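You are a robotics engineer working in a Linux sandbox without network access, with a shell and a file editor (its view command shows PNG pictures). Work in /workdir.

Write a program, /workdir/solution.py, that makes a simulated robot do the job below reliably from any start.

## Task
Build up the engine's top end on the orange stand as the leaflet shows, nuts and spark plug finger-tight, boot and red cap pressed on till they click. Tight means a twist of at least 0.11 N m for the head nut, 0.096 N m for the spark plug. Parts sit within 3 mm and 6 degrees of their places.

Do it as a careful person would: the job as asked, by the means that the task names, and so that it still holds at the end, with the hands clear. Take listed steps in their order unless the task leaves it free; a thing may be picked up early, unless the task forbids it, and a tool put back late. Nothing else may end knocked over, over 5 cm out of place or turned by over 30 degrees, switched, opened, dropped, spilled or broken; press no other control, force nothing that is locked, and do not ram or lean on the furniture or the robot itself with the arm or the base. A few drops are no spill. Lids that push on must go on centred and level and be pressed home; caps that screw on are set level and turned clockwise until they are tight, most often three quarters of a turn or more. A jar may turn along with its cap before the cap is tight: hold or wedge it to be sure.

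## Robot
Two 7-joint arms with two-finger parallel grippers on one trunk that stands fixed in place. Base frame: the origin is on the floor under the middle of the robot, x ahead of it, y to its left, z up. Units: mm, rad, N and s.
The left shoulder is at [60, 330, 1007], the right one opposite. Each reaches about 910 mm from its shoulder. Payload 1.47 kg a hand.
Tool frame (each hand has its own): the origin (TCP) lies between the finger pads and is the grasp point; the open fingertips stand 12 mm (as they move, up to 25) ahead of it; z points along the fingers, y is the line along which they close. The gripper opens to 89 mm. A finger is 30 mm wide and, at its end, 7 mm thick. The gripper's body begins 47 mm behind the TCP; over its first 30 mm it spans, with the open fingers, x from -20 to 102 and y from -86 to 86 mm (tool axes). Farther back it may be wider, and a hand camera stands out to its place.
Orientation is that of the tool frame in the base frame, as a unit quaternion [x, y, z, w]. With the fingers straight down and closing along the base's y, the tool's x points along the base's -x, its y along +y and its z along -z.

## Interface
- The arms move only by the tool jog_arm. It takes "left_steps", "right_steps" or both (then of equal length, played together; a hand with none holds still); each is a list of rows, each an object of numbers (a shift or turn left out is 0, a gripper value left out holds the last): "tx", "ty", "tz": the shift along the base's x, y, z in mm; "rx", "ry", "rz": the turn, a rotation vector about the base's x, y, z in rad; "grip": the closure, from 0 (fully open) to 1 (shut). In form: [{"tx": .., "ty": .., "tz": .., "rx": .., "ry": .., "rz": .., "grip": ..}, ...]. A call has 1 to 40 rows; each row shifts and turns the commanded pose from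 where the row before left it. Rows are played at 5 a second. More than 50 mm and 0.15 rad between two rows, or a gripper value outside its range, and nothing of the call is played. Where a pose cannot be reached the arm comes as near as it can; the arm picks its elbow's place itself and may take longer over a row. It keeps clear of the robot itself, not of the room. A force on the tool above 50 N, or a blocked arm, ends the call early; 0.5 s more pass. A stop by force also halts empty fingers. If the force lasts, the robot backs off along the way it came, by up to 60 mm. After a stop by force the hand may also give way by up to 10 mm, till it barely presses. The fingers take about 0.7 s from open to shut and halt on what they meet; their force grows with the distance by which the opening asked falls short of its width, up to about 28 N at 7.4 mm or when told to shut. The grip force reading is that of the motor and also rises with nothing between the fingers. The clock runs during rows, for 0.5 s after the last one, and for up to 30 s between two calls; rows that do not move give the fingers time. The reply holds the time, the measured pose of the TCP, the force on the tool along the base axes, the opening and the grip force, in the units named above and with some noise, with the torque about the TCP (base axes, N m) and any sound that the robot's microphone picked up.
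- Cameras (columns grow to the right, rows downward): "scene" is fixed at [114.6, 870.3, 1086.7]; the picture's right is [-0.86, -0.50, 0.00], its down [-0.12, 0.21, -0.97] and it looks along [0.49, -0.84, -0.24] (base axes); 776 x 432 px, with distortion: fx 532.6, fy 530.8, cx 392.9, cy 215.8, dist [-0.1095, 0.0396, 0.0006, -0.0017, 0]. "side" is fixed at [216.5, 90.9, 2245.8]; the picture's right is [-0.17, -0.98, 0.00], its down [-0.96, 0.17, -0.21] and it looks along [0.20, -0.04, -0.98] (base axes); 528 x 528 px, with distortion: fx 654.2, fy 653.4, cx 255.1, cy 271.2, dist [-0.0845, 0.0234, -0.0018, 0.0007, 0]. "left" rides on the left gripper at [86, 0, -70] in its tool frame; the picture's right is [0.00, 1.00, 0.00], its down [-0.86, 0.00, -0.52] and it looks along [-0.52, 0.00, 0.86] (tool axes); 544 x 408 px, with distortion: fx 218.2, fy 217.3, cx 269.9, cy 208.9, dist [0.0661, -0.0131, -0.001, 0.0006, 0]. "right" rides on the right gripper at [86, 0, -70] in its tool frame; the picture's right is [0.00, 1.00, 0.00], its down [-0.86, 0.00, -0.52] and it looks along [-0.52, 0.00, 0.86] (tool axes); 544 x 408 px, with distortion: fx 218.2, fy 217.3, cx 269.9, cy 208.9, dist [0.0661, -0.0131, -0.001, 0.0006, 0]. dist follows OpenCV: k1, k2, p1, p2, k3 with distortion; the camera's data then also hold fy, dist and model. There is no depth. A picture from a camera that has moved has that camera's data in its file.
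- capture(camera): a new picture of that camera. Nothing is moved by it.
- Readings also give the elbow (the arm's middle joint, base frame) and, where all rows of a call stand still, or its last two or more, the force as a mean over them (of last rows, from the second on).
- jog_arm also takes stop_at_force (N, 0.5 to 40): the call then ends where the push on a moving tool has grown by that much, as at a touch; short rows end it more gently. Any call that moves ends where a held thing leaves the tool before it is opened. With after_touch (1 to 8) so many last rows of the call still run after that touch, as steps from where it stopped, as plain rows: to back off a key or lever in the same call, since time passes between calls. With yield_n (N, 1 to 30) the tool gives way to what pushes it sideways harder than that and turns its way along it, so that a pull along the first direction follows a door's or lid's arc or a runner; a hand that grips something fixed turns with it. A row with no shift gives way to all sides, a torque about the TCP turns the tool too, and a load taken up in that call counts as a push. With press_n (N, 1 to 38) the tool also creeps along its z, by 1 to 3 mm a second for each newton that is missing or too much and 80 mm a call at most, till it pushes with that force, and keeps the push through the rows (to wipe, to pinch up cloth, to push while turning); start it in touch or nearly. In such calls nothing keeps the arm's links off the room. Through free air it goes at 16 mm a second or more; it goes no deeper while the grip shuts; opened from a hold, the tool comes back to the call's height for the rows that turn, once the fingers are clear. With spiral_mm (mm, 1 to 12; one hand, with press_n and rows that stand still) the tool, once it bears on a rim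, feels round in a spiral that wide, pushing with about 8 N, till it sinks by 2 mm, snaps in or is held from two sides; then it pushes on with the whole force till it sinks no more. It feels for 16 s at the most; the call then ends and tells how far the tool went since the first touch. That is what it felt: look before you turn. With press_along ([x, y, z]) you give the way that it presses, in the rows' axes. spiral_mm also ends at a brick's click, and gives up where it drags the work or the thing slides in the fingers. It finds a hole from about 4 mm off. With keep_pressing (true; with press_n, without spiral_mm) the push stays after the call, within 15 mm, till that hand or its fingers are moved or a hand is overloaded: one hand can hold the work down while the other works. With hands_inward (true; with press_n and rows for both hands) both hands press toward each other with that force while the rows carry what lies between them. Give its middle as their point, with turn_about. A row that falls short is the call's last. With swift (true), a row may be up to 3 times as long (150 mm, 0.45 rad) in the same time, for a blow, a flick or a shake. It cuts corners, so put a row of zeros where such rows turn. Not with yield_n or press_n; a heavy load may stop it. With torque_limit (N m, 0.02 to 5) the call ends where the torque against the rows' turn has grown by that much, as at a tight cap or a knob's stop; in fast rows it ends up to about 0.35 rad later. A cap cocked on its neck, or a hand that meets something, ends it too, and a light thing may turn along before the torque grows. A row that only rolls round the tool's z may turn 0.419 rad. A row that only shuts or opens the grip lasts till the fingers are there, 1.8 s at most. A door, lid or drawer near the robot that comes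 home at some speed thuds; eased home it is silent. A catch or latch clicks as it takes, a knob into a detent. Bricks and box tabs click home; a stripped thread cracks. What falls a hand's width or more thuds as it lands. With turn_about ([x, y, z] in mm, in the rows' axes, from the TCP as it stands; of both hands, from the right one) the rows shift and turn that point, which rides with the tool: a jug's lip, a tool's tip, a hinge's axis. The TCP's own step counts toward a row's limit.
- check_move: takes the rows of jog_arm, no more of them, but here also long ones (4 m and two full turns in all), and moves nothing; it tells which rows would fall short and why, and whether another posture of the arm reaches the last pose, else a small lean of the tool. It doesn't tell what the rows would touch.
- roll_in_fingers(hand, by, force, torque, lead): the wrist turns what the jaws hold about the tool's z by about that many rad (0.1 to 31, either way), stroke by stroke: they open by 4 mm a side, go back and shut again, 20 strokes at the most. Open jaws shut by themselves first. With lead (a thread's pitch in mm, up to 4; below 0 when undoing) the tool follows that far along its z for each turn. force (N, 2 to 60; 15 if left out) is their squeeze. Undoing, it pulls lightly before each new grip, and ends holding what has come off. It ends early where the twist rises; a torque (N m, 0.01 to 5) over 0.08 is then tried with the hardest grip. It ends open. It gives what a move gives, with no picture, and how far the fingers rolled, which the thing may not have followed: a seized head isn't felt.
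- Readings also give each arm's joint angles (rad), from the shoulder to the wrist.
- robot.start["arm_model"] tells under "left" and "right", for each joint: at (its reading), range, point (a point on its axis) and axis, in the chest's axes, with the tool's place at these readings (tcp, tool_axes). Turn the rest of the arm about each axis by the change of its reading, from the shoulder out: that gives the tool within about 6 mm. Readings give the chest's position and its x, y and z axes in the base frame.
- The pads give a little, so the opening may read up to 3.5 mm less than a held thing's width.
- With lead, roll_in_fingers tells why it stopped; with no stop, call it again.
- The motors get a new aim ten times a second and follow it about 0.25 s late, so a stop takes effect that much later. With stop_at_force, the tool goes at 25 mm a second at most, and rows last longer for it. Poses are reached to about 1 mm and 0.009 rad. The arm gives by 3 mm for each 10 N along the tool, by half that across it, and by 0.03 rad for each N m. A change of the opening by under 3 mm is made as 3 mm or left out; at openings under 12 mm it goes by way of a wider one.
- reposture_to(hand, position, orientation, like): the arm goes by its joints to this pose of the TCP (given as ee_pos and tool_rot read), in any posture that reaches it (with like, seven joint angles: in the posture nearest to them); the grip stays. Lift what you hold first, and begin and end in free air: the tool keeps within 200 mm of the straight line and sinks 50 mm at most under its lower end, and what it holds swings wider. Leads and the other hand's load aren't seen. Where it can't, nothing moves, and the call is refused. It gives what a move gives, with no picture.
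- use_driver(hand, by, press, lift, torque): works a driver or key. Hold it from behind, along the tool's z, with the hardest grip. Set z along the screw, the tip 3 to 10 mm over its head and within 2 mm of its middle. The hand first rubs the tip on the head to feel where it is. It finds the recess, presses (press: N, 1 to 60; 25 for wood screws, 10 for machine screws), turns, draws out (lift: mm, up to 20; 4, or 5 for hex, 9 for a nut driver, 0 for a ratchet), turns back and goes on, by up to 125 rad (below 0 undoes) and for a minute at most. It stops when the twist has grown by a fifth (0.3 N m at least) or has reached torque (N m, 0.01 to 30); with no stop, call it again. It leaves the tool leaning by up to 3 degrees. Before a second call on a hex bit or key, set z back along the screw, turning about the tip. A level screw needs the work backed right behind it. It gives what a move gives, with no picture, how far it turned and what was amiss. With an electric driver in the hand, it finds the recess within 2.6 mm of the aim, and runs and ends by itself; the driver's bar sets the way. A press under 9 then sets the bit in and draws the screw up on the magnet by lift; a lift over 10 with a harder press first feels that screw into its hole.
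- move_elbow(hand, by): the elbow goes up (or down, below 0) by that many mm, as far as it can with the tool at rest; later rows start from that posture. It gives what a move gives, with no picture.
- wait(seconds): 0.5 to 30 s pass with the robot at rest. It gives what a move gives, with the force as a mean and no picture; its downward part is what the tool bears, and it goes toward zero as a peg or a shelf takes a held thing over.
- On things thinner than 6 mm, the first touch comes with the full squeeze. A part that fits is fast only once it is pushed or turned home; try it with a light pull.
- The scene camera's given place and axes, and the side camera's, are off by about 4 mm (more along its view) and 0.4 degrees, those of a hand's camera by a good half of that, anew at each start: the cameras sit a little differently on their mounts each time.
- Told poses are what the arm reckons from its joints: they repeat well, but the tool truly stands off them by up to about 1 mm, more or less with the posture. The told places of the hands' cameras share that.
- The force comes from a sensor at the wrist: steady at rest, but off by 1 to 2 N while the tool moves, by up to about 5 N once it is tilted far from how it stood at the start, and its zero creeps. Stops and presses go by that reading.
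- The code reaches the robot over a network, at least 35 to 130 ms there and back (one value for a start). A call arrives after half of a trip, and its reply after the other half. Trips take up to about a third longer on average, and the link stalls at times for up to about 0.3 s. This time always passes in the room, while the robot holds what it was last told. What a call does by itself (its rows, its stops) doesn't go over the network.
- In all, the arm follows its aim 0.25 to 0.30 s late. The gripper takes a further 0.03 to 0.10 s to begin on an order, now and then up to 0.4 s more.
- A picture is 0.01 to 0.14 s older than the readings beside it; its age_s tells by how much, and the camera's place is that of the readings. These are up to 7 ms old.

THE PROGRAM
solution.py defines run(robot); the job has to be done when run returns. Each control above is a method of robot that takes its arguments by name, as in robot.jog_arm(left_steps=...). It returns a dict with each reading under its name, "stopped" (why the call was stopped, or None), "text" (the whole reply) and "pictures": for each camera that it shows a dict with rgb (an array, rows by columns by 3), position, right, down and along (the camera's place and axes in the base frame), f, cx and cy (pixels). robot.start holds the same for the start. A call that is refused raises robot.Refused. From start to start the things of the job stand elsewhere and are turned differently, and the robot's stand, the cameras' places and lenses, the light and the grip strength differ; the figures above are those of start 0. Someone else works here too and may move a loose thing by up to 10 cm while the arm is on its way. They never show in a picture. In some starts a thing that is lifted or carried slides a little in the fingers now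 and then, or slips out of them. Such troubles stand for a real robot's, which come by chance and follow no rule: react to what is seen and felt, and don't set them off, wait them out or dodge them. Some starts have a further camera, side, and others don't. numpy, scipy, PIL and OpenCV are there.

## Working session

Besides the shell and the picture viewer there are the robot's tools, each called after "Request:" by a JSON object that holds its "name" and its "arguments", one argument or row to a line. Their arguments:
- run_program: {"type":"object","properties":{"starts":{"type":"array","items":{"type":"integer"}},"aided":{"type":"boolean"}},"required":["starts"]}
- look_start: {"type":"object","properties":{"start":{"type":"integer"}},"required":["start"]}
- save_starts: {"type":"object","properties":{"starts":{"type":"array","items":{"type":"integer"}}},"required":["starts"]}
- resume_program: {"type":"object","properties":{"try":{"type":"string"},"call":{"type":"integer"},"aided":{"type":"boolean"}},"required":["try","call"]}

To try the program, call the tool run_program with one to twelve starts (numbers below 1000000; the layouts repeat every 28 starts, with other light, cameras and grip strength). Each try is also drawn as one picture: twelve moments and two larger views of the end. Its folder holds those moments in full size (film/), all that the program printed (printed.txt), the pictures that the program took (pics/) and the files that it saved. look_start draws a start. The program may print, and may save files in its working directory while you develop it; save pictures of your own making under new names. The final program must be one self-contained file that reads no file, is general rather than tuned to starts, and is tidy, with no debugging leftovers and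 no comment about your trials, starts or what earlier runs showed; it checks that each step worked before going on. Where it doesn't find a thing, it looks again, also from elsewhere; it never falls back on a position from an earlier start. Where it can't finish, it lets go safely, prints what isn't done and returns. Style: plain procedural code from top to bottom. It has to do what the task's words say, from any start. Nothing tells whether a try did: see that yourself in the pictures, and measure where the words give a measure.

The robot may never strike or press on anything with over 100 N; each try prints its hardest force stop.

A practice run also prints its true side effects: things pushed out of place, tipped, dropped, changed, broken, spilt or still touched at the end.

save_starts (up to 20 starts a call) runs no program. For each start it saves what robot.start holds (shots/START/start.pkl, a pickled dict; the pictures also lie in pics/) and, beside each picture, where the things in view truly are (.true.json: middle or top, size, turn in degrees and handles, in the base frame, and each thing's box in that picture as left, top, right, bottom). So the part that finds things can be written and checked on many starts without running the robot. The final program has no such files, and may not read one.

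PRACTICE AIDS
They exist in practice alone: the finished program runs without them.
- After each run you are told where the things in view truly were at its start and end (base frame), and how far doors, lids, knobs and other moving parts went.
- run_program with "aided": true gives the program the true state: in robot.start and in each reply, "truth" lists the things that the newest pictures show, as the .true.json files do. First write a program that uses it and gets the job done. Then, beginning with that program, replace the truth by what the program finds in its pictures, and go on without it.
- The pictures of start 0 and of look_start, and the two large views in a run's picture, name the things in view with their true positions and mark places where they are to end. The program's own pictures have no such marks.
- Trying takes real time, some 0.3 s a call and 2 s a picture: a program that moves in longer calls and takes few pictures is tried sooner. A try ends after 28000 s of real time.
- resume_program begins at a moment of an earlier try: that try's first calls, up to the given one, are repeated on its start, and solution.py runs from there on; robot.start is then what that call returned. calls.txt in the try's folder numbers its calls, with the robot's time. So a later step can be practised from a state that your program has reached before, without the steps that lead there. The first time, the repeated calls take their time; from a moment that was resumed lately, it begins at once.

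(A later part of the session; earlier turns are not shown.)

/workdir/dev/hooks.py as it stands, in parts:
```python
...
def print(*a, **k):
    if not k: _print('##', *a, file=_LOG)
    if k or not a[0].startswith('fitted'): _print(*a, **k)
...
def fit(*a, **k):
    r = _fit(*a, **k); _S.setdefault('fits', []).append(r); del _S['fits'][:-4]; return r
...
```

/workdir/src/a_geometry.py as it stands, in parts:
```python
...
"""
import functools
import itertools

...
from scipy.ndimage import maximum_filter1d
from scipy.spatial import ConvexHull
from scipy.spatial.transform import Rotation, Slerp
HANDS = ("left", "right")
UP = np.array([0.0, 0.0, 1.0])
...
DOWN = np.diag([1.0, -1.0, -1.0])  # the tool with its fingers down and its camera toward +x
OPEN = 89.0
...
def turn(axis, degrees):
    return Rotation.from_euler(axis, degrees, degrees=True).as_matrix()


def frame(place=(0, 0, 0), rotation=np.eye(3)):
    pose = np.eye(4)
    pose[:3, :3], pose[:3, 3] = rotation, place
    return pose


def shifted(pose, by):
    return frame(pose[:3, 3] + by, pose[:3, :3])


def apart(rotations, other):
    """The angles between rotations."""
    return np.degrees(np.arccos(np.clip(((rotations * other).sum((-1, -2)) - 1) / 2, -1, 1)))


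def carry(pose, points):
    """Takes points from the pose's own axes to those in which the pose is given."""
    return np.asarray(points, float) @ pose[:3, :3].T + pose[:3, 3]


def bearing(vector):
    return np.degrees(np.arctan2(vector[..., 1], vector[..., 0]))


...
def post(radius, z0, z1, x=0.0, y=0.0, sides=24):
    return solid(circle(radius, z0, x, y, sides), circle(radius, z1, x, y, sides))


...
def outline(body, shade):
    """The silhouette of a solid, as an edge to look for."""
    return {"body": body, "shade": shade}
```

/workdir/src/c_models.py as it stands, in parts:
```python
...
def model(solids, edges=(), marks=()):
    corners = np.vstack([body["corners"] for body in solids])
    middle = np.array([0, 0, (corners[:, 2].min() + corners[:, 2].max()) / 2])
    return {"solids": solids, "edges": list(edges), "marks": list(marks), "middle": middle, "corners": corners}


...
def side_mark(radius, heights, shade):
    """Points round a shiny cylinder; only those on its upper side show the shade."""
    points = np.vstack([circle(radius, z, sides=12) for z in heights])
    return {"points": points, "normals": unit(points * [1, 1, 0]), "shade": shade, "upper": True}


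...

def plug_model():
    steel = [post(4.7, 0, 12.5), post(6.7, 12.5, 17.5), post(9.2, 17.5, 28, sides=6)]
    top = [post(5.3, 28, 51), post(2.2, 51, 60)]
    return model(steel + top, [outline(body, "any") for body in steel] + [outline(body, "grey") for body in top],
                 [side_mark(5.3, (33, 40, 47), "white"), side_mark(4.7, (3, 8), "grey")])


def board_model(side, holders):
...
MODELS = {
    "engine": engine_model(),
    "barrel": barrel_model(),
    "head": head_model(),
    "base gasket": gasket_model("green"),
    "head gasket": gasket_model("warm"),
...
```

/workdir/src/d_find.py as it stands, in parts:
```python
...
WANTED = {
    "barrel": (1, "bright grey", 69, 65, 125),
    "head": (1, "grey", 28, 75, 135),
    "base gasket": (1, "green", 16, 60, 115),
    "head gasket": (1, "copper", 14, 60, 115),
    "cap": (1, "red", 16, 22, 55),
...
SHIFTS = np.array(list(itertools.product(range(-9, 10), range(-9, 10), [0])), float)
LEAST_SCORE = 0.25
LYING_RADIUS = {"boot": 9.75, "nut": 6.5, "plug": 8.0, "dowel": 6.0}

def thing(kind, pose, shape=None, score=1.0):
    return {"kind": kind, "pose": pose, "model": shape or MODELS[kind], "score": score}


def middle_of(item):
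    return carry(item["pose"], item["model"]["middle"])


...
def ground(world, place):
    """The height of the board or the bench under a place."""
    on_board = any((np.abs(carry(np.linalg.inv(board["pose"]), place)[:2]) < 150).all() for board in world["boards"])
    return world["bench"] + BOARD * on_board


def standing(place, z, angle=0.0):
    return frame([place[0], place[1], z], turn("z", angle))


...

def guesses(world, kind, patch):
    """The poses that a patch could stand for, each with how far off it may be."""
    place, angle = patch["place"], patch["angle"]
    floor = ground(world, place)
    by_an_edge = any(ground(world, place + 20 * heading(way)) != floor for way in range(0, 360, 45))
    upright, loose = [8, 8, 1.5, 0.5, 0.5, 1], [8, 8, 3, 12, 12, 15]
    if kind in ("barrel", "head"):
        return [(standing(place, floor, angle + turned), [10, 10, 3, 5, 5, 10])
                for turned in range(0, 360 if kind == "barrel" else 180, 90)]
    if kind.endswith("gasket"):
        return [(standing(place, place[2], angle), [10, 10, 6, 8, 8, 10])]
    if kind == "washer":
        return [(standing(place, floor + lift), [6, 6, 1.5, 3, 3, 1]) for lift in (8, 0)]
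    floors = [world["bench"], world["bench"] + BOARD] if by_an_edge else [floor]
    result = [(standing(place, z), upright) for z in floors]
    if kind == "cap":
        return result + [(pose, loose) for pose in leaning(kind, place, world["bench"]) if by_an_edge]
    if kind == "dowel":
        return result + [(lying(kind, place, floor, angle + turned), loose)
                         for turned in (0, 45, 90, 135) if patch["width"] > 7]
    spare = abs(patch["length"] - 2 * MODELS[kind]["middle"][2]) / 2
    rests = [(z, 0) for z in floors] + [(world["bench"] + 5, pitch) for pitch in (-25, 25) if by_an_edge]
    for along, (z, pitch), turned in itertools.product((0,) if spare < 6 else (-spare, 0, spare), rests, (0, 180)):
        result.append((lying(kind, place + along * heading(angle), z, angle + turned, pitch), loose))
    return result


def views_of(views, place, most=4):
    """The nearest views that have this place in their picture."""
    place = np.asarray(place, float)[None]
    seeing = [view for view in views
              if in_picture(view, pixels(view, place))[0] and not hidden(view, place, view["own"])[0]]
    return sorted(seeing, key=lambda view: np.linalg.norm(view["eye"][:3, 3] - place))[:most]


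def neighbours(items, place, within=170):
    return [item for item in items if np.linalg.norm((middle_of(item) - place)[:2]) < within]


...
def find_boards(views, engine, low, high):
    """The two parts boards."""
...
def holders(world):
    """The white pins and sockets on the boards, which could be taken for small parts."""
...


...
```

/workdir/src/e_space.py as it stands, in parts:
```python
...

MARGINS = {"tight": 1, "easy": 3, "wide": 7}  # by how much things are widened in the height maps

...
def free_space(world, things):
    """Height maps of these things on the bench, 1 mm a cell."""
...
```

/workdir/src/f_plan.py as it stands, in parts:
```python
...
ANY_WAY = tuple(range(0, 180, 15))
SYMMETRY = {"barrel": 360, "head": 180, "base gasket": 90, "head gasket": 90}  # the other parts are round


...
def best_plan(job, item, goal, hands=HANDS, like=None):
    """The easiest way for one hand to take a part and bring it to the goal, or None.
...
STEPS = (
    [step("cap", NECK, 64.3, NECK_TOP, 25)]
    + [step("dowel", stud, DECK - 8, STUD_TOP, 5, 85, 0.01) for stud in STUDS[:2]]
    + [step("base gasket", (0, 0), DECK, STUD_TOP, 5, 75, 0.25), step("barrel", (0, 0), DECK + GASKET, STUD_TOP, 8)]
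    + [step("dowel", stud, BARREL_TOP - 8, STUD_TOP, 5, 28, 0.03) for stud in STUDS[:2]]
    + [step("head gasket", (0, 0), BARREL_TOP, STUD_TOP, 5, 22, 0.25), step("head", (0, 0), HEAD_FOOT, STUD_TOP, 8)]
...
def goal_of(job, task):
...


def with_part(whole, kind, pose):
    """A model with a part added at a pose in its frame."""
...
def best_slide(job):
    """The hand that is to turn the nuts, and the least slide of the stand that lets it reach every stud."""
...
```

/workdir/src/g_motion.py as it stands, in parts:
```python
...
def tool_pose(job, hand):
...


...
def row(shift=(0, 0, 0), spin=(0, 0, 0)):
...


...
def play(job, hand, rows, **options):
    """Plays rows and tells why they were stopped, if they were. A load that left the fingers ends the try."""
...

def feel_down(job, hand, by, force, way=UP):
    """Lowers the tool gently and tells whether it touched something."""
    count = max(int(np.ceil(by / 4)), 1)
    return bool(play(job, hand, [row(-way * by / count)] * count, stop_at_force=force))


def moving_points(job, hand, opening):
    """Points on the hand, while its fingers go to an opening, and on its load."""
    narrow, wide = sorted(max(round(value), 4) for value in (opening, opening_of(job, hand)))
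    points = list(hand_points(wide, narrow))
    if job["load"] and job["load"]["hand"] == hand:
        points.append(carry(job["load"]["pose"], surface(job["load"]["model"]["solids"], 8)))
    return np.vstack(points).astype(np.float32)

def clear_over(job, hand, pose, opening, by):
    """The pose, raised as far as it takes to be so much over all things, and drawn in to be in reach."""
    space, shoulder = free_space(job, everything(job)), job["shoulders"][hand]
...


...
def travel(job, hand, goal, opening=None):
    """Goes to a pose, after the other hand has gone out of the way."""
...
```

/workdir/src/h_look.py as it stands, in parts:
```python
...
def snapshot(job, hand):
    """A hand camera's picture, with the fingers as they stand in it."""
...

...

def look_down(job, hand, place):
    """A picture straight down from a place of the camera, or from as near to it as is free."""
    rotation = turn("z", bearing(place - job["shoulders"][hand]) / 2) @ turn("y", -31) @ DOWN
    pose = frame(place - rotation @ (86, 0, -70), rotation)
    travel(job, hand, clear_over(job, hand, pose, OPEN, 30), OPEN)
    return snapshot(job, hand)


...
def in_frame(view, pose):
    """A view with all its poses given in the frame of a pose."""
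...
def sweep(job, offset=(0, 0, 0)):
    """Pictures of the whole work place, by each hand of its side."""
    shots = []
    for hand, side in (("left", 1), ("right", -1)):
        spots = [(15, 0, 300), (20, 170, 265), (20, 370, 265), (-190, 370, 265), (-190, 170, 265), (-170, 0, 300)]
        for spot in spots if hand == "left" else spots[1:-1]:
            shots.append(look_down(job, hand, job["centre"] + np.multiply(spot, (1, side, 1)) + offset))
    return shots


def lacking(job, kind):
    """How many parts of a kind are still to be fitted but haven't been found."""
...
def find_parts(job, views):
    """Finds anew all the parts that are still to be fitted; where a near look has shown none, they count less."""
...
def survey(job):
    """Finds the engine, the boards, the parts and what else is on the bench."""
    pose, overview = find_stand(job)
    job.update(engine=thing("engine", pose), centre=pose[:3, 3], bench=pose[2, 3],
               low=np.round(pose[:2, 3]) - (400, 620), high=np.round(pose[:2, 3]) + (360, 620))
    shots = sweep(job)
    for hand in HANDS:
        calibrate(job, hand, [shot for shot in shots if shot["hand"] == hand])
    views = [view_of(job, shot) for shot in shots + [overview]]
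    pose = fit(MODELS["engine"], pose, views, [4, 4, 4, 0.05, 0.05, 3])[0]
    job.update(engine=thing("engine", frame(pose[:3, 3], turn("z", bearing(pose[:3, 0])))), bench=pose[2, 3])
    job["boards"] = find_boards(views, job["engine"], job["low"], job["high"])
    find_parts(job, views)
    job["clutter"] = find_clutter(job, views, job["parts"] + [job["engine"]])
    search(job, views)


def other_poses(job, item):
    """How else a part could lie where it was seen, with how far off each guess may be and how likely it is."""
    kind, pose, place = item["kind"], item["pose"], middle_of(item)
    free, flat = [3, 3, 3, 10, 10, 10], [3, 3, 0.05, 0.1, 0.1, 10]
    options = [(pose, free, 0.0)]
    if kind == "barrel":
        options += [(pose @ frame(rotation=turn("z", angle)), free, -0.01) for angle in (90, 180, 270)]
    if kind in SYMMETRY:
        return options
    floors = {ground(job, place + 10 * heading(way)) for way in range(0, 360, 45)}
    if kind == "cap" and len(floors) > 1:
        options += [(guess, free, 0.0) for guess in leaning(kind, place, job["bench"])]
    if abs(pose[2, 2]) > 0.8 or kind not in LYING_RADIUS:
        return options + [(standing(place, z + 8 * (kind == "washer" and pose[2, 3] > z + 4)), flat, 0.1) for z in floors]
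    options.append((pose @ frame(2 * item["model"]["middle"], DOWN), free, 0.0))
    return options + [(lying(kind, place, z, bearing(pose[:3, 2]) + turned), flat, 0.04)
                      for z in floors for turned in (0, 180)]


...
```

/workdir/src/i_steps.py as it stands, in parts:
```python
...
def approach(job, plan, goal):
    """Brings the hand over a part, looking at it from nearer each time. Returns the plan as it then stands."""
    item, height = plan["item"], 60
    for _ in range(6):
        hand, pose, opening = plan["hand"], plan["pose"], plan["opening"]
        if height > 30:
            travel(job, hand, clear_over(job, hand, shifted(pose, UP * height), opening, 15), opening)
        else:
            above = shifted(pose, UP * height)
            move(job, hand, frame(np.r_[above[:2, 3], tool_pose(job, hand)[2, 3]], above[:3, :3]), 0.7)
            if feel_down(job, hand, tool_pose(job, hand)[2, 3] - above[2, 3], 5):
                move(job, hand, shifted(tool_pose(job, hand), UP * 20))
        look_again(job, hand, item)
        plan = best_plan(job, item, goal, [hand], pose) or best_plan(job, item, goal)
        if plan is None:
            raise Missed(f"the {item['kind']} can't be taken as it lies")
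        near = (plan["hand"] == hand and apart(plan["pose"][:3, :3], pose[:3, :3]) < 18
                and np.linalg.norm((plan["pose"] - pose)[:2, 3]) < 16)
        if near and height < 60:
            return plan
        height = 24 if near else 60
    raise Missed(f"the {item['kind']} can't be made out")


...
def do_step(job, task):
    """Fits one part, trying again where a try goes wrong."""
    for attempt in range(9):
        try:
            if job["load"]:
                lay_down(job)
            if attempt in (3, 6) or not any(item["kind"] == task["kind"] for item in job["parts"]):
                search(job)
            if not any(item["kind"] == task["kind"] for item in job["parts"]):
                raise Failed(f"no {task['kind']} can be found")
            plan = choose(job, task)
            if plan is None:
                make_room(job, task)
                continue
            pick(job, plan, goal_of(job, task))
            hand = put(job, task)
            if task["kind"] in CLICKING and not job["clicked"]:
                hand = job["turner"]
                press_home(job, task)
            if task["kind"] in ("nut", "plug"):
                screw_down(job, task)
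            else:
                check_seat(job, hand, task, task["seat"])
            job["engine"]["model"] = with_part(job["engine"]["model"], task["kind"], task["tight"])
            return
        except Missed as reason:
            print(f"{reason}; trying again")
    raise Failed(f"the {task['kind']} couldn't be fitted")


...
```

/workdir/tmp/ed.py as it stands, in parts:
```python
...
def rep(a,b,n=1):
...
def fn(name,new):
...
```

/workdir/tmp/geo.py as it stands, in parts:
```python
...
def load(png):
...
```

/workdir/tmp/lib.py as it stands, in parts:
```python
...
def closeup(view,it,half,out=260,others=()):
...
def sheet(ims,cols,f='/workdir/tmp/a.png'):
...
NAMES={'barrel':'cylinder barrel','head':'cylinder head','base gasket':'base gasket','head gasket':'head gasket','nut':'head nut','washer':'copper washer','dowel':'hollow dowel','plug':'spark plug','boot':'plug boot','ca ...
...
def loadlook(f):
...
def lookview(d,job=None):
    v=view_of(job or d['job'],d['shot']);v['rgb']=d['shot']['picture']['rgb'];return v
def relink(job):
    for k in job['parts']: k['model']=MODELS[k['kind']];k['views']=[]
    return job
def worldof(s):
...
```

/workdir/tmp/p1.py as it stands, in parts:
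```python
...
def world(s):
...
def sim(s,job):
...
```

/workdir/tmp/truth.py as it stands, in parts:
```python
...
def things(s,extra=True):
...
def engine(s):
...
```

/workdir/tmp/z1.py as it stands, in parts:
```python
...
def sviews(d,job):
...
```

```bash
cd /workdir/tmp; export OMP_NUM_THREADS=1; cat > c2.py <<'E'
from z1 import *
for s in (22,27,26,12):
    job,d=worldof(s);V=sviews(d,job);e=job['engine'];M=MODELS['engine'];t,a=TR.engine(s)
    print(s,[(h,job['cameras'][h]['fix'][:3,3].round(2),np.degrees(Rotation.from_matrix(job['cameras'][h]['fix'][:3,:3]).as_rotvec()).round(2)) for h in HANDS])
    for g in (e['pose'],frame(np.r_[t,740],turn('z',np.degrees(a)))):
        p,sc,_=fit(M,g,V,[4,4,4,.05,.05,3]);print('  ',p[:3,3]-np.r_[t,740],round(sc,2))
    print('   per view',[(i,(r[0][:2,3]-t).round(1).tolist(),round(r[1],2)) for i,v in enumerate(V) for r in [fit(M,g,[v],[4,4,.1,.05,.05,3])] if r[2]>.3])
E
python c2.py
cat > p3.py <<'E'
from p1 import *
for s in map(int,sys.argv[1:]):
    try: job,d=worldof(s)
    except IndexError: continue
    job['to do']=list(STEPS);job['engine']['model']=MODELS['engine'];sim(s,job)
E
(python p3.py 0 1 2 3 4 5 6 7 8 9 10 11 12 13 > pa.txt 2>&1 &  python p3.py 14 15 16 17 18 19 20 21 22 23 25 26 27 > pb.txt 2>&1; wait); cat pa.txt pb.txt | awk -F'|' '{printf "%s:",$1; for(i=2;i<=NF;i++) if ($i ~ /NONE/ || $i ~ / c[5-9]/) printf "%s|",$i; print ""}' | sed -E 's/ tw[-0-9\/]+//g; s/\[ */[/; s/  +/ /g'
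```

```text
22 [('left', array([-0.93, -1.77, -0.55]), array([0.02, 0.01, 0.  ])), ('right', array([3.46, 0.19, 0.47]), array([-0.  ,  0.05, -0.01]))]
   [-0.36  2.61 -2.7 ] 0.54
   [-0.16  1.86 -1.81] 0.5
   per view [(0, [-2.1, 1.5], np.float64(0.82)), (1, [-0.2, 2.4], np.float64(0.76)), (2, [0.8, 3.4], np.float64(0.83)), (6, [-1.0, 2.4], np.float64(0.36)), (7, [-0.5, -0.3], np.float64(0.85))]
27 [('left', array([-1.45, -3.58, -2.45]), array([ 0.02, -0.01,  0.03])), ('right', array([0.08, 0.85, 2.82]), array([-0.  , -0.02,  0.09]))]
   [-0.73  0.85 -1.1 ] 0.67
   [-0.46  0.92 -0.95] 0.69
   per view [(0, [-0.7, 1.3], np.float64(0.79)), (1, [-0.3, 0.5], np.float64(0.74)), (2, [-0.7, 1.1], np.float64(0.79)), (6, [-1.3, 0.7], np.float64(0.77)), (7, [0.4, 0.3], np.float64(0.82))]
26 [('left', array([-2.15, -1.49,  2.41]), array([-0.  , -0.03, -0.03])), ('right', array([-0.14, -0.1 , -2.12]), array([0.01, 0.01, 0.04]))]
   [0.5  0.03 0.96] 0.76
   [0.5  0.04 0.92] 0.76
   per view [(0, [1.2, 0.1], np.float64(0.78)), (1, [0.5, 0.2], np.float64(0.67)), (2, [0.4, 0.4], np.float64(0.77)), (6, [0.6, 0.2], np.float64(0.82)), (7, [0.4, 0.1], np.float64(0.81))]
12 [('left', array([ 0.16,  2.55, -1.13]), array([-0.01,  0.02,  0.04])), ('right', array([ 0.26,  1.83, -0.57]), array([-0.  , -0.  ,  0.14]))]
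   [ 0.68 -0.16  1.13] 0.67
   [ 0.51 -0.24  1.21] 0.67
   per view [(0, [1.7, -0.2], np.float64(0.8)), (1, [1.0, 0.1], np.float64(0.78)), (2, [0.5, 0.3], np.float64(0.82)), (6, [1.0, -0.5], np.float64(0.84)), (7, [-0.5, 0.7], np.float64(0.8))]
/workdir/tmp/p1.py:6: RuntimeWarning: invalid value encountered in arccos:
 ln=lambda p:np.degrees(np.arccos(-p[2,2]))*np.sign(p[2,0]+1e-9):
Traceback (most recent call last)::
 File "/workdir/tmp/p3.py", line 5, in <module>:
 job['to do']=list(STEPS);job['engine']['model']=MODELS['engine'];sim(s,job):
 File "/workdir/tmp/p1.py", line 21, in sim:
 out.append('%s %s%s %d/%d'%(task['kind'],desc(plan,job),d,len(ok),len(plans))+(' %.0fs'%(time.time()-t0) if time.time()-t0>4 else '')):
 File "/workdir/tmp/p1.py", line 7, in desc:
 return '%s c%.1f ln%d/%d tw%d/%d'%(plan['hand'][0],plan['cost'],round(ln(p)),round(ln(r)),twist(sh,p),twist(sh,r)):
ValueError: cannot convert float NaN to integer:
14 slide left [0. 0. 0.] 0.8s : washer NONE 0/1 | nut r c6.5 ln-23/64 d0 1/2 | nut NONE 0/1 |
15 slide left [0. 0. 0.] 0.8s : base gasket l c6.4 ln-8/-15 d57 1/1 | nut NONE 0/3 | nut NONE 0/2 |
16 slide left [0. 0. 0.] 0.8s : nut NONE 0/2 | nut NONE 0/2 |
/workdir/tmp/p1.py:6: RuntimeWarning: invalid value encountered in arccos:
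 ln=lambda p:np.degrees(np.arccos(-p[2,2]))*np.sign(p[2,0]+1e-9):
Traceback (most recent call last)::
 File "/workdir/tmp/p3.py", line 5, in <module>:
 job['to do']=list(STEPS);job['engine']['model']=MODELS['engine'];sim(s,job):
 File "/workdir/tmp/p1.py", line 21, in sim:
 out.append('%s %s%s %d/%d'%(task['kind'],desc(plan,job),d,len(ok),len(plans))+(' %.0fs'%(time.time()-t0) if time.time()-t0>4 else '')):
 File "/workdir/tmp/p1.py", line 7, in desc:
 return '%s c%.1f ln%d/%d tw%d/%d'%(plan['hand'][0],plan['cost'],round(ln(p)),round(ln(r)),twist(sh,p),twist(sh,r)):
ValueError: cannot convert float NaN to integer:
```

```bash
cd /workdir/tmp; export OMP_NUM_THREADS=1; sed -i 's/np.arccos(-p\[2,2\])/np.arccos(np.clip(-p[2,2],-1,1))/' p1.py; cat > q1.py <<'E'
from z1 import *
# cache the plug's / boot's / nuts' nearest survey views and near views
S={}
for s in range(28):
    try: job,d=worldof(s)
    except IndexError: continue
    S[s]=(job,d)
ims=[];D=[]
for s,(job,d) in S.items():
    V=sviews(d,job)
    for it in job['parts']:
        if it['kind']=='plug':
            vs=views_of(V,middle_of(it),3);im=closeup(vs[0],it,42,200);cv2.putText(im,'%d %.2f'%(s,it['score']),(3,14),0,.5,(0,255,255));ims.append(im)
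            D.append((s,it,vs,[o for o in neighbours(job['parts']+[job['engine']],middle_of(it)) if o is not it],ground(job,middle_of(it))))
sheet(ims,7);pickle.dump(D,open('plugs.pkl','wb'))
E
python q1.py
```

```text
(no output)
```

View /workdir/tmp/a.png

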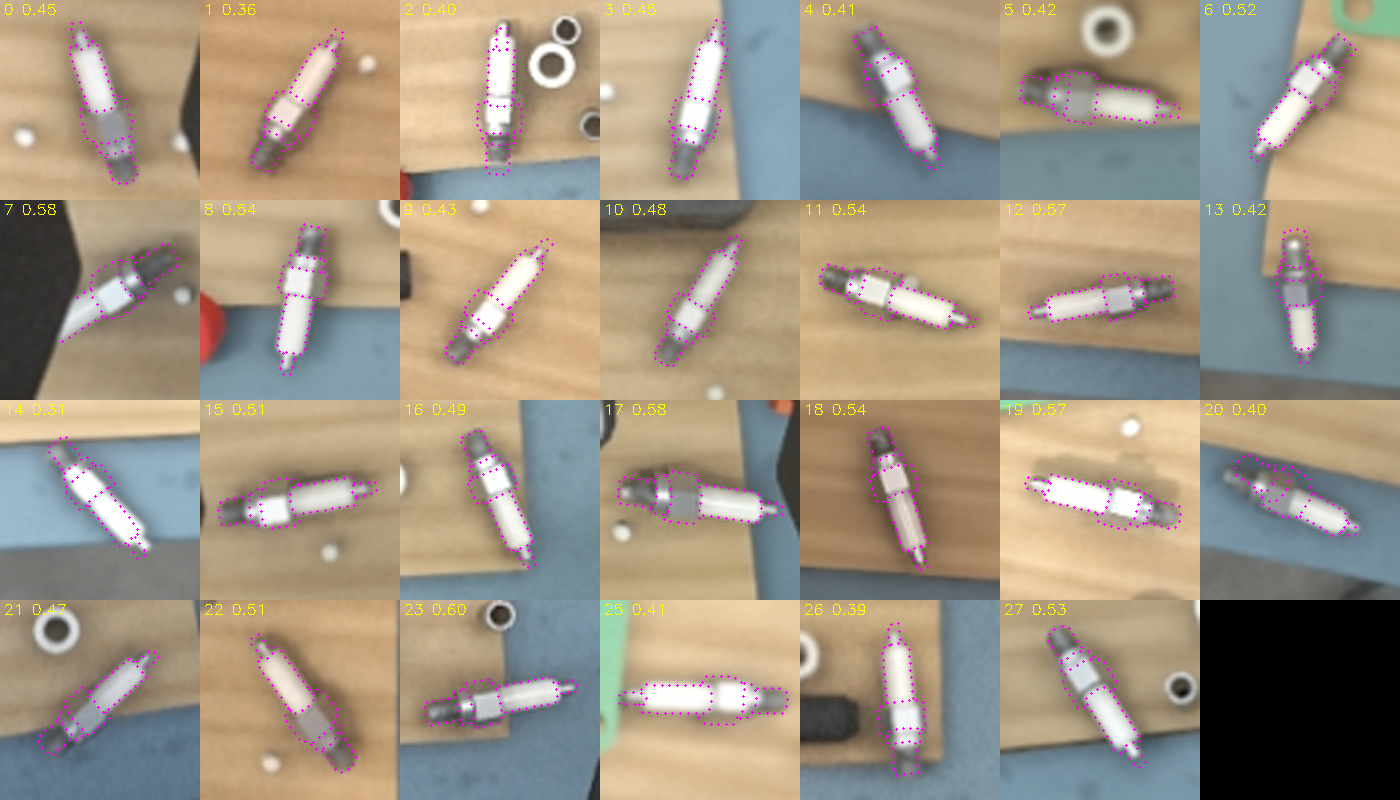

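```bash
cd /workdir/tmp; export OMP_NUM_THREADS=1; cat > q2.py <<'E'
from z1 import *
D=pickle.load(open('plugs.pkl','rb'))
D=[(s,(it['pose']@frame(UP*60,DOWN) if s==14 else it['pose']),vs,o) for s,it,vs,o,g in D]
for run,ls in (('017_start4',(112,123,124)),('017_start2',(69,70))):
    for l in ls:
        d=loadlook(f'/workdir/runs/{run}/look{l:03d}.pkl');v=lookview(d);p=d['item']['pose']
        p=max((fit(MODELS['plug'],shifted(p,b),[v],[4,4,.05,.1,.1,8]) for b in SHIFTS[::23]),key=lambda r:r[1])[0];D.append((100+l,p,[v],[]))
def mk(P,var):
    r0,z1,r1,z2,r2,z3,r3,z4,r4,z5=P
    steel=[post(r0,0,z1),post(r1,z1,z2),post(r2,z2,z3,sides=6)];top=[post(r3,z3,z4),post(r4,z4,z5)]
    def sides(b,shade): return dict(outline(b,shade))
    if var==0: E=[outline(b,'any') for b in steel]+[outline(b,'grey') for b in top];M=[side_mark(r3,(33,40,47),'white'),side_mark(r0,(3,8),'grey')]
    if var==1: E=[outline(b,'any') for b in steel+top];M=[side_mark(r3,(33,40,47),'white'),side_mark(r0,(3,8),'grey')]
    if var==2: E=[outline(b,'any') for b in steel[:1]+top];M=[side_mark(r3,(33,40,47),'white'),side_mark(r0,(3,8),'grey')]
    if var==3: E=[outline(b,'any') for b in steel[:1]+top];M=[side_mark(r3,(33,40,47),'bright grey'),side_mark(r0,(3,8),'grey')]
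    if var==4: E=[outline(b,'any') for b in steel[:2]+top];M=[side_mark(r3,(33,40,47),'bright grey'),side_mark(r0,(3,8),'grey'),side_mark(8,(23,),'grey')]
    if var==5: E=[outline(b,'any') for b in steel+top];M=[side_mark(r3,(33,40,47),'bright grey'),side_mark(r0,(3,8),'grey'),side_mark(8,(23,),'grey')]
    return model(steel+top,E,M)
P0=np.array([4.7,12.5,6.7,17.5,9.2,28,5.3,51,2.2,60])
def ev(m,flip=False,D=D):
    out=[]
    for s,p,vs,o in D:
        sp=[3,3,3,8,8,8] if s<100 else [3,3,.5,2,2,8]
        gs=[p] if not flip else [p@frame(UP*(60+k),DOWN) for k in(-4,0,4)]
        out.append(max(fit(m,g,vs,sp,o,(4,3,2,2))[1] for g in gs))
    return np.array(out)
if __name__=='__main__':
    for var in range(6):
        m=mk(P0,var);a=ev(m);b=ev(m,True);print(var,'mean %.2f min %.2f margin %.2f minmargin %.2f'%(a.mean(),a.min(),(a-b).mean(),(a-b).min()),a[-5:],b[-5:],flush=True)
    P=P0.copy();f=lambda P:ev(mk(P,5),D=D[::3]+D[-4:]).mean();best=f(P)
    for st in (1,.5):
      for i in range(10):
        for sg in(1,-1):
            while True:
                Q=P.copy();Q[i]+=sg*st*(.4 if i%2==0 else 1.2);v=f(Q)
                if v<=best+.001:break
                P,best=Q,v
    print(P,best)
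    for var in range(6):
        m=mk(P,var);a=ev(m);b=ev(m,True);print(var,'mean %.2f min %.2f margin %.2f minmargin %.2f'%(a.mean(),a.min(),(a-b).mean(),(a-b).min()),a[-5:],b[-5:],flush=True)
E
time python q2.py
```

```text
0 mean 0.50 min 0.28 margin 0.25 minmargin -0.07 [0.38 0.37 0.37 0.56 0.46] [0.14 0.18 0.15 0.26 0.23]
1 mean 0.54 min 0.27 margin 0.27 minmargin -0.23 [0.38 0.43 0.38 0.6  0.48] [0.17 0.2  0.15 0.24 0.21]
2 mean 0.66 min 0.32 margin 0.33 minmargin -0.27 [0.4  0.61 0.43 0.75 0.72] [0.19 0.25 0.19 0.31 0.28]
3 mean 0.67 min 0.36 margin 0.29 minmargin -0.23 [0.4  0.61 0.56 0.75 0.74] [0.26 0.3  0.26 0.44 0.36]
4 mean 0.60 min 0.32 margin 0.25 minmargin -0.24 [0.42 0.48 0.47 0.7  0.59] [0.26 0.28 0.26 0.37 0.31]
5 mean 0.55 min 0.30 margin 0.24 minmargin -0.22 [0.39 0.43 0.48 0.6  0.51] [0.25 0.24 0.21 0.34 0.29]
[ 5.1 11.3  6.3 17.5  9.6 28.   5.3 51.   1.6 58.8] 0.575510162051333
0 mean 0.49 min 0.27 margin 0.25 minmargin -0.06 [0.32 0.34 0.35 0.55 0.44] [0.12 0.19 0.16 0.24 0.24]
1 mean 0.55 min 0.26 margin 0.28 minmargin -0.23 [0.36 0.47 0.38 0.67 0.52] [0.17 0.23 0.15 0.26 0.22]
2 mean 0.67 min 0.29 margin 0.34 minmargin -0.31 [0.45 0.59 0.36 0.8  0.73] [0.19 0.27 0.18 0.32 0.29]
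3 mean 0.67 min 0.32 margin 0.30 minmargin -0.29 [0.45 0.59 0.47 0.8  0.75] [0.27 0.29 0.26 0.45 0.37]
4 mean 0.62 min 0.33 margin 0.26 minmargin -0.26 [0.38 0.52 0.5  0.78 0.65] [0.27 0.28 0.24 0.4  0.31]
5 mean 0.56 min 0.28 margin 0.24 minmargin -0.22 [0.38 0.47 0.49 0.67 0.54] [0.25 0.26 0.21 0.36 0.3 ]
real	0m31.580s
user	0m30.606s
sys	0m0.871s
```

```bash
cd /workdir/tmp; export OMP_NUM_THREADS=1; cat > q3.py <<'E'
from q2 import *
m=mk([5,12,6.5,17.5,9.2,28,5.3,51,1.9,59.5],3);a=ev(m);b=ev(m,True)
print([(d[0],round(x,2),round(y,2)) for d,x,y in zip(D,a.tolist(),b.tolist()) if x-y<.2])
MODELS['plug']=m
for l in (128,129,130):
    d=loadlook(f'/workdir/runs/017_start4/look{l:03d}.pkl');v=lookview(d);job=d['job'];e=job['engine']
    for up in (0,-5.5):
        r=fit(m,shifted(STEPS[17]['seat'],UP*up),[in_frame(v,e['pose'])],[1,1,3,3,3,2],[dict(e,pose=np.eye(4))],(4,3,2,2));print(l,up,(r[0]-STEPS[17]['seat'])[:3,3],r[0][2,2].round(3),r[1:])
ims=[]
for s,p,vs,o in D:
    if s in(13,14,20):
        for v in vs: ims.append(closeup(v,thing('plug',p),42,260))
sheet(ims,5)
E
python q3.py
```

```text
[(2, 0.68, 0.57), (12, 0.65, 0.48), (14, 0.32, 0.6), (212, 0.42, 0.26)]
128 0 [ 1.4  -0.52  0.87] 1.0 (np.float64(0.4920001442033976), 0.6818181818181818)
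128 -5.5 [-0.94 -0.38 -5.28] 0.999 (np.float64(0.3239188645977591), 0.6515151515151515)
129 0 [ 0.44 -1.46  0.8 ] 0.999 (np.float64(0.43235851044383594), 0.6875)
129 -5.5 [ 0.7   1.04 -5.05] 0.999 (np.float64(0.4199440447125155), 0.6507936507936508)
130 0 [0.13 1.43 0.77] 1.0 (np.float64(0.4186910706753289), 0.6875)
130 -5.5 [-1.41  0.09 -5.14] 0.999 (np.float64(0.3194759190398766), 0.6507936507936508)
```

View /workdir/tmp/a.png

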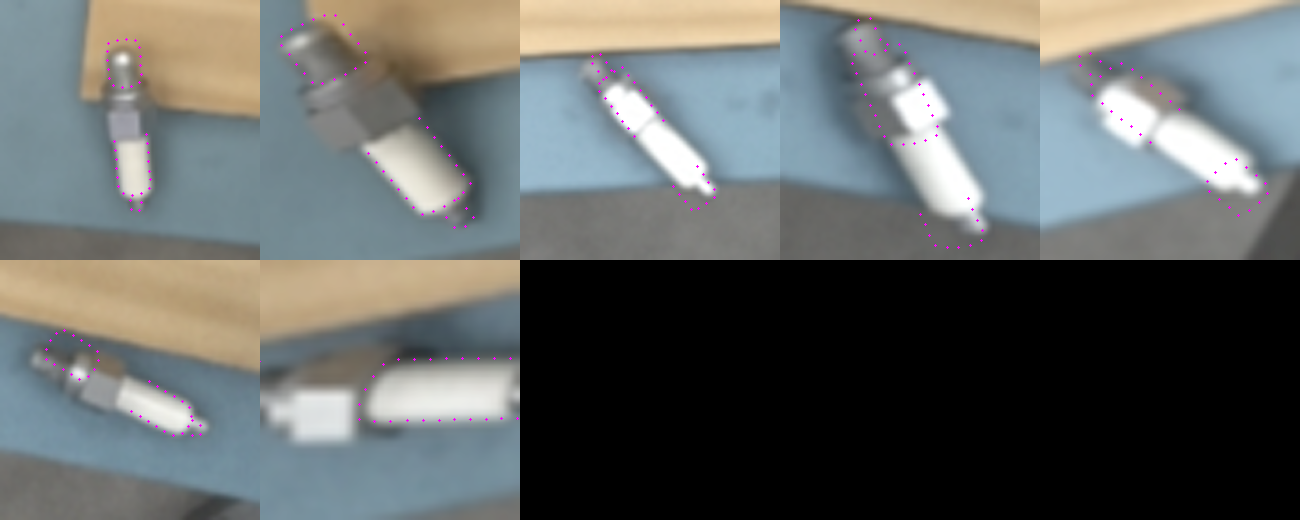

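```bash
cd /workdir; for r in runs/01[6-8]*/; do grep -B3 -A0 'slipped out' $r/log.txt | sed -E 's/ J \[[^]]*\]//; s/ +/ /g' | cut -c1-170 | sed "s#^#${r:5:10} #"; done; for r in runs/01[67]*/; do echo $r $(grep '##' $r/log.txt | grep -v fitted | sed 's/; trying again//; s/## the//' | sort | uniq -c | tr -s ' ' | tr '\n' ';'); done; grep -h 'load ' runs/017*/log.txt | awk '{ if ($0 ~ /a([2-9]|[0-9][0-9])\./) print }' | cut -c1-150 | head -20
```

```text
017_start8  .125 l j1 [432.4 585. 777.3] ln0 tw-52 F [-0.2, -0.1, -0.1] Mz 0.0 op 11.5 
017_start8  .127 l j4 [431.5 584.5 823. ] ln0 tw-52 F [-0.4, 0.1, -0.4] Mz 0.01 op 11.5 
017_start8  .129 l j15 [538.4 377.2 890.6] ln0 tw-33 F [-0.3, 0.0, -0.1] Mz 0.0 op 0.0 heard: thud | stopped in row 8 (left hand): the held thing left the tool
017_start8 ## the dowel slipped out of the fingers; trying again
017_start8 --
017_start8  .560 l j1 [ 515.6 -160.5 782.5] ln8 tw18 F [-0.6, 0.1, 0.2] Mz 0.02 op 16.6 
017_start8  .561 l j4 [ 515.5 -160.5 829.2] ln8 tw18 F [-0.1, -0.2, -0.6] Mz 0.02 op 16.6 
017_start8  .564 l j18 [559.3 -14. 873. ] ln5 tw45 F [0.3, -0.3, 0.2] Mz 0.02 op 0.0 stopped in row 8 (left hand): the held thing left the tool
017_start8 ## the washer slipped out of the fingers; trying again
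runs/016_start0/ 9 dowel can't be taken as it lies; 2 dowel isn't seen in its place; 1 ## not done: dowel, base gasket, barrel, dowel, dowel, head gasket, head, washer, washer, washer, washer, nut, nut, nut, nut, plug, boot;
runs/016_start2/ 1 cap can't be put down as it is held; 1 ## not done: dowel, dowel, head gasket, head, washer, washer, washer, washer, nut, nut, nut, nut, plug, boot; 1 ## stopped: partial test;
runs/016_start4/ 1 ## not done: dowel, dowel, head gasket, head, washer, washer, washer, washer, nut, nut, nut, nut, plug, boot; 1 ## stopped: partial test;
runs/016_start6/ 1 base gasket isn't seen in its place; 1 ## not done: dowel, dowel, head gasket, head, washer, washer, washer, washer, nut, nut, nut, nut, plug, boot; 1 ## stopped: partial test;
runs/017_start0/ 1 fingers didn't get hold of the washer; 9 washer can't be taken as it lies; 1 washer isn't seen in its place; 1 ## not done: washer, nut, nut, nut, nut, plug, boot;
runs/017_start2/ 1 fingers didn't get hold of the base gasket; 1 washer can't be put down as it is held; 7 washer can't be taken as it lies; 1 ## not done: washer, nut, nut, nut, nut, plug, boot;
runs/017_start4/ 1 base gasket isn't seen in its place; 1 fingers met something beside the base gasket; 4 nut can't be taken as it lies; 1 plug isn't seen in its place; 1 plug isn't where it was seen; 1 ## not done: plug, boot; 1 ## stopped: no plug can be found;
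runs/017_start8/ 1 dowel slipped out of the fingers; 2 fingers didn't get hold of the washer; 6 head gasket can't be taken as it lies; 10 washer can't be taken as it lies; 1 washer slipped out of the fingers; 1 ## not done: washer, washer, nut, nut, nut, nut, plug, boot;
  load 0.64/0.84/0.84 d [-0.  -0.2  0.2] a12.6 [596.1  -0.  916.1] T[596.   0. 916.] y-19 t58
  load 0.39/0.52/0.45 d [ 0.2 -0.1  1.1] a13.0 [626.5 206.2 915.9] T[626. 207. 916.] y139 t1
```

```bash
cd /workdir/tmp; export OMP_NUM_THREADS=1; cat > e4.py <<'E'
from ed import *
fn('plug_model','''
def plug_model():
    thread, ceramic, terminal = post(5, 0, 12), post(5.3, 28, 51), post(1.9, 51, 59.5)
    return model([thread, post(6.5, 12, 17.5), post(9.2, 17.5, 28, sides=6), ceramic, terminal],
                 [outline(body, "any") for body in (thread, ceramic, terminal)],
                 [side_mark(5.3, (33, 40, 47), "bright grey"), side_mark(5, (3, 8), "grey")])
''')
rep('from scipy.spatial import ConvexHull','from scipy.optimize import linprog\nfrom scipy.spatial import ConvexHull')
rep('MARGINS = {"tight": 1,','MARGINS = {"bare": 0, "tight": 1,')
rep('''def guesses(world, kind, patch):''','''def settled(world, kind, pose):
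    """The pose of a flat part, tipped and lowered till it rests on the boards and their holders."""
    level, planes = standing(pose[:3, 3], 0, bearing(pose[:3, 0])), MODELS[kind]["solids"][0]["planes"]
    points = np.array(list(itertools.product(range(-48, 49, 2), range(-48, 49, 2), [0.5])))
    points = points[(points @ planes[:, :3].T + planes[:, 3] < 0).all(1) & (np.hypot(*points.T[:2]) > 26)]
    cells = np.clip(np.rint(carry(level, points)[:, :2]), world["low"], world["high"] - 1) - world["low"]
    heights = world["floor"][tuple(cells.astype(int).T)]
    z, *slope = linprog([1, 0, 0], -np.c_[np.ones(len(points)), points[:, :2]], -heights, bounds=(None, None)).x
    return level @ frame(UP * z, Rotation.from_rotvec([slope[1], -slope[0], 0]).as_matrix())


def guesses(world, kind, patch):''')
rep('''        return [(standing(place, floor, angle + turned), [10, 10, 3, 5, 5, 10])
                for turned in range(0, 360 if kind == "barrel" else 180, 90)]
''','''        poses = [standing(place, floor, angle + turned) for turned in range(0, SYMMETRY[kind], 90)]
        poses += [pose for pose in (settled(world, kind, pose) for pose in poses) if pose[2, 2] < 0.998]
        return [(pose, [10, 10, 3, 5, 5, 10]) for pose in poses]
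''')
rep('SYMMETRY = {"barrel": 360, "head": 180, "base gasket": 90, "head gasket": 90}  # the other parts are round\n','')
rep('''LYING_RADIUS = {''','''SYMMETRY = {"barrel": 360, "head": 180, "base gasket": 90, "head gasket": 90}  # the other parts are round
LYING_RADIUS = {''')
rep('''    if kind in SYMMETRY:
        return options
''','''    if kind in SYMMETRY:
        return options + [(settled(job, kind, pose), flat, 0.05)]
''')
rep('''    job["boards"] = find_boards(views, job["engine"], job["low"], job["high"])
''','''    job["boards"] = find_boards(views, job["engine"], job["low"], job["high"])
    job["floor"] = free_space(job, job["boards"])["bare"]
''')
# sweeping
fn('look_down','''
def stand_over(job, hand, place):
    """Brings a hand's camera to look straight down from a place, or from as near to it as is free."""
    shoulder = job["shoulders"][hand]
    place = np.r_[max(place[0], shoulder[0] + 330), place[1:]]
    rotation = turn("z", bearing(place - shoulder) / 2) @ turn("y", -31) @ DOWN
    pose = frame(place - rotation @ (86, 0, -70), rotation)
    travel(job, hand, clear_over(job, hand, pose, OPEN, 30), OPEN)


def look_down(job, hand, place):
    stand_over(job, hand, place)
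    return snapshot(job, hand)
''')
rep('''            shots.append(look_down(job, hand, job["centre"] + np.multiply(spot, (1, side, 1)) + offset))
''','''            with contextlib.suppress(Missed):
                shots.append(look_down(job, hand, job["centre"] + np.multiply(spot, (1, side, 1)) + offset))
''')
rep('import functools\n','import contextlib\nimport functools\n')
fn('feel_down','''
def feel_down(job, hand, by, force, way=UP):
    """Lowers the tool gently and tells whether it touched something. An early touch must be felt twice."""
    end = tool_pose(job, hand)[:3, 3] @ way - by
    for _ in range(3):
        count = max(int(np.ceil(by / 4)), 1)
        if not play(job, hand, [row(-way * by / count)] * count, stop_at_force=force):
            return False
        before, by = by, tool_pose(job, hand)[:3, 3] @ way - end
        if by < 6 or before - by < 1.5:
            break
    return True
''')
E
python e4.py; sed -i 's/^def relink(job):/def relink(job):\n    job["floor"]=free_space(job,job["boards"])["bare"]/' lib.py
cat > c3.py <<'E'
from z1 import *
for s in map(int,sys.argv[1:]):
    try: job,d=worldof(s)
    except IndexError: continue
    T=TR.things(s);V=sviews(d,job);job['to do']=STEPS;job['mistakes']=[];find_parts(job,V);L=[]
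    for it in job['parts']:
        k=it['kind']
        if k in SYMMETRY:
            t=[t for t in T if t['name']==NAMES[k]][0];near=[o for o in neighbours(job['parts']+[job['engine']],middle_of(it)) if o is not it]
            p=settled(job,k,it['pose']);r=fit(it['model'],p,it['views'],[3,3,.05,.1,.1,10],near,(4,3,2,2));tl=lambda p:np.degrees(np.arccos(min(p[2,2],1)))
            z=lambda p:carry(p,it['model']['middle'])[2]-t['centre'][2]-job['bench']+740
            if t['tilt']>1 or tl(it['pose'])>2 or tl(p)>1 or abs(z(p))>1: L.append('%s T%d free %.2f t%.0f z%.1f set %.2f t%.0f z%.1f'%(k[:6],t['tilt'],it['score'],tl(it['pose']),z(it['pose']),r[1],tl(p),z(p)))
        if k=='plug': L.append('plug %.2f t%.0f'%(it['score'],np.degrees(np.arccos(it['pose'][2,2]))))
    print(s,' | '.join(L),[k for k in WANTED if lacking(job,k)],flush=True)
    pickle.dump([dict(i,views=[]) for i in job['parts']],open(f'parts{s}.pkl','wb'))
E
(python c3.py 0 1 2 3 4 5 6 7 8 9 10 11 12 13 > pa.txt 2>&1 &  python c3.py 14 15 16 17 18 19 20 21 22 23 25 26 27 > pb.txt 2>&1; wait); cat pa.txt pb.txt
```

```text
0 head g T12 free 0.76 t12 z-1.0 set 0.72 t11 z-0.3 | plug 0.68 t90 []
1 base g T8 free 0.85 t8 z-1.9 set 0.81 t8 z-1.0 | head g T12 free 0.76 t13 z-2.5 set 0.59 t13 z0.2 | plug 0.53 t90 []
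2 head T0 free 0.72 t0 z-2.0 set 0.72 t0 z-2.3 | head g T12 free 0.64 t12 z-2.0 set 0.63 t12 z-1.6 | plug 0.67 t89 []
3 base g T9 free 0.86 t8 z-1.3 set 0.81 t8 z-0.2 | head g T11 free 0.74 t11 z-1.7 set 0.63 t10 z-0.6 | plug 0.74 t89 []
4 head g T12 free 0.76 t13 z-1.3 set 0.72 t12 z-0.2 | plug 0.64 t89 []
5 barrel T8 free 0.85 t8 z-1.2 set 0.85 t8 z-0.2 | head T0 free 0.72 t0 z-2.4 set 0.69 t0 z-1.7 | base g T0 free 0.84 t0 z-1.5 set 0.83 t0 z-1.3 | head g T11 free 0.75 t11 z-2.2 set 0.63 t11 z-0.8 | plug 0.65 t90 []
6 base g T6 free 0.86 t6 z0.1 set 0.85 t7 z-0.0 | head g T11 free 0.75 t12 z0.4 set 0.73 t12 z-0.1 | plug 0.69 t90 []
7 head T0 free 0.60 t0 z-2.5 set 0.53 t0 z-1.4 | head g T0 free 0.75 t2 z-2.5 set 0.65 t0 z-1.4 | plug 0.72 t89 []
8 head g T12 free 0.73 t13 z-1.8 set 0.63 t13 z-0.1 | plug 0.70 t89 []
9 base g T6 free 0.87 t6 z0.1 set 0.85 t6 z-0.1 | head g T12 free 0.70 t12 z-0.9 set 0.67 t12 z-0.1 | plug 0.71 t89 []
10 barrel T0 free 0.84 t0 z-1.2 set 0.84 t0 z-1.0 | head T0 free 0.79 t0 z-3.0 set 0.75 t0 z-1.8 | base g T6 free 0.87 t5 z-2.2 set 0.74 t6 z-0.7 | head g T7 free 0.70 t8 z-3.7 set 0.68 t7 z-1.7 | plug 0.65 t90 []
11 base g T2 free 0.88 t3 z0.3 set 0.86 t2 z-0.1 | head g T11 free 0.69 t12 z0.6 set 0.69 t12 z-0.0 | plug 0.69 t91 []
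12 base g T10 free 0.88 t9 z-0.3 set 0.83 t10 z-0.8 | head g T12 free 0.72 t12 z-2.3 set 0.67 t12 z-0.8 | plug 0.60 t93 []
13 head T0 free 0.58 t0 z-0.5 set 0.55 t0 z-1.3 | base g T7 free 0.80 t5 z-1.9 set 0.70 t7 z-0.3 | head g T0 free 0.70 t1 z-1.9 set 0.68 t0 z-1.4 | plug 0.66 t112 []
14 base g T7 free 0.83 t6 z-2.0 set 0.56 t0 z2.0 | head g T9 free 0.58 t8 z-1.9 set 0.66 t9 z0.0 | plug 0.47 t91 []
15 base g T7 free 0.87 t7 z-0.6 set 0.87 t7 z-0.6 | head g T6 free 0.74 t7 z-0.8 set 0.64 t6 z-0.4 | plug 0.67 t90 []
16 head T0 free 0.73 t0 z-1.5 set 0.73 t0 z-1.2 | base g T0 free 0.83 t1 z-2.0 set 0.77 t0 z-1.0 | head g T11 free 0.70 t11 z-0.9 set 0.70 t11 z-0.4 | plug 0.68 t90 []
17 head T11 free 0.74 t10 z-0.0 set 0.72 t12 z-0.2 | head g T9 free 0.71 t10 z-0.6 set 0.69 t9 z-0.2 | plug 0.71 t90 []
18 head g T9 free 0.78 t10 z-0.7 set 0.76 t10 z0.1 | plug 0.59 t90 []
19 base g T2 free 0.84 t2 z-0.4 set 0.82 t2 z0.3 | head g T7 free 0.71 t7 z-0.8 set 0.71 t7 z-0.5 | plug 0.74 t93 []
20 head g T7 free 0.73 t7 z-1.8 set 0.69 t7 z-1.1 | plug 0.56 t110 []
21 base g T8 free 0.87 t8 z-0.9 set 0.87 t8 z-1.0 | head g T10 free 0.74 t10 z1.0 set 0.36 t0 z0.3 | plug 0.60 t90 []
22 base g T12 free 0.64 t11 z0.5 set 0.66 t13 z0.3 | head g T7 free 0.71 t7 z1.7 set 0.64 t7 z0.6 | plug 0.63 t91 []
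23 base g T5 free 0.89 t5 z0.5 set 0.88 t5 z0.2 | head g T12 free 0.73 t13 z-0.7 set 0.65 t13 z0.5 | plug 0.61 t69 []
25 barrel T9 free 0.72 t9 z1.4 set 0.67 t10 z0.8 | head g T12 free 0.69 t12 z-0.8 set 0.65 t11 z-0.6 | plug 0.60 t90 []
26 head T0 free 0.70 t0 z-1.6 set 0.70 t0 z-1.2 | base g T0 free 0.82 t1 z-1.9 set 0.78 t0 z-1.2 | head g T7 free 0.82 t9 z-2.4 set 0.60 t6 z-1.0 | plug 0.54 t92 []
27 head g T2 free 0.71 t2 z-0.6 set 0.47 t8 z-1.2 | plug 0.70 t90 []
```

```bash
cd /workdir/tmp; export OMP_NUM_THREADS=1; cat > p4.py <<'E'
from p1 import *
def fresh(s):
    job,d=worldof(s);job['to do']=list(STEPS);job['engine']['model']=MODELS['engine'];job['parts']=pickle.load(open(f'parts{s}.pkl','rb'));relink(job)
    h,shift=best_slide(job);job['engine']=dict(job['engine'],pose=shifted(job['engine']['pose'],shift));return job
if __name__=='__main__':
  rng=np.random.default_rng(0)
  for s in map(int,sys.argv[1:]):
    try: job=fresh(s)
    except IndexError: continue
    out=[]
    for task in STEPS[:9]:
        k=task['kind'];its=[i for i in job['parts'] if i['kind']==k]
        if k in SYMMETRY:
            it=its[0];p0=it['pose'];ps=settled(job,k,p0);ps=ps if apart(ps[:3,:3],p0[:3,:3])<3 else p0;c=[]
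            for j in range(4 if 'gask' in k else 1):
                it['pose']=ps if j==0 else p0 if j==1 else shifted(ps,rng.normal(0,[.7,.7,.4]))
                pl=best_plan(job,it,goal_of(job,task));c.append('-' if pl is None else '%.0f%s'%(pl['cost'],'r' if pl['width']<25 else ''))
            if any(x=='-' or 'r' in x or int(x)>4 for x in c): out.append(k+' '+','.join(c))
        job['parts']=[i for i in job['parts'] if i is not its[0]]
        job['engine']=dict(job['engine'],model=with_part(job['engine']['model'],k,task['tight']))
    print(s,' | '.join(out),flush=True)
E
time (python p4.py 0 1 2 3 4 5 6 7 8 9 10 11 12 13 > pa.txt 2>&1 &  python p4.py 14 15 16 17 18 19 20 21 22 23 25 26 27 > pb.txt 2>&1; wait); cat pa.txt pb.txt
```

```text
0 
1 head gasket 3,-,3,3
2 head gasket 5,5,5,5
3 base gasket 7,-,7,7 | head gasket 4,-,4,4
4 
5 base gasket 5,5,5,5 | head gasket -,-,-,- | head -
6 
7 
8 head gasket 4,5r,4,4
9 base gasket 5,2,5,5
10 base gasket 3,7,3,3 | head gasket 6,-,6,6 | head -
11 base gasket 5r,5r,5r,5r | head gasket 5,5,5,5
12 base gasket 5,5,6,5
13 base gasket 5,5,5,3
14 head gasket 4r,4r,4r,4r
15 base gasket 6,6,7,6
16 
17 
18 
19 base gasket 5r,5r,5r,5r | head gasket 4,5,4,4
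20 head gasket 3r,4r,3r,3r
21 base gasket 6,6,6,6 | head gasket 5r,5r,7r,3
22 base gasket 7,6,7,6 | head gasket 6,6,6,6
23 base gasket 6r,6r,6r,6r | head gasket 5,6r,4,5
25 head gasket -,-,-,-
26 head gasket -,-,-,- | head -
27 
real	0m28.043s
user	0m44.515s
sys	0m0.987s
```

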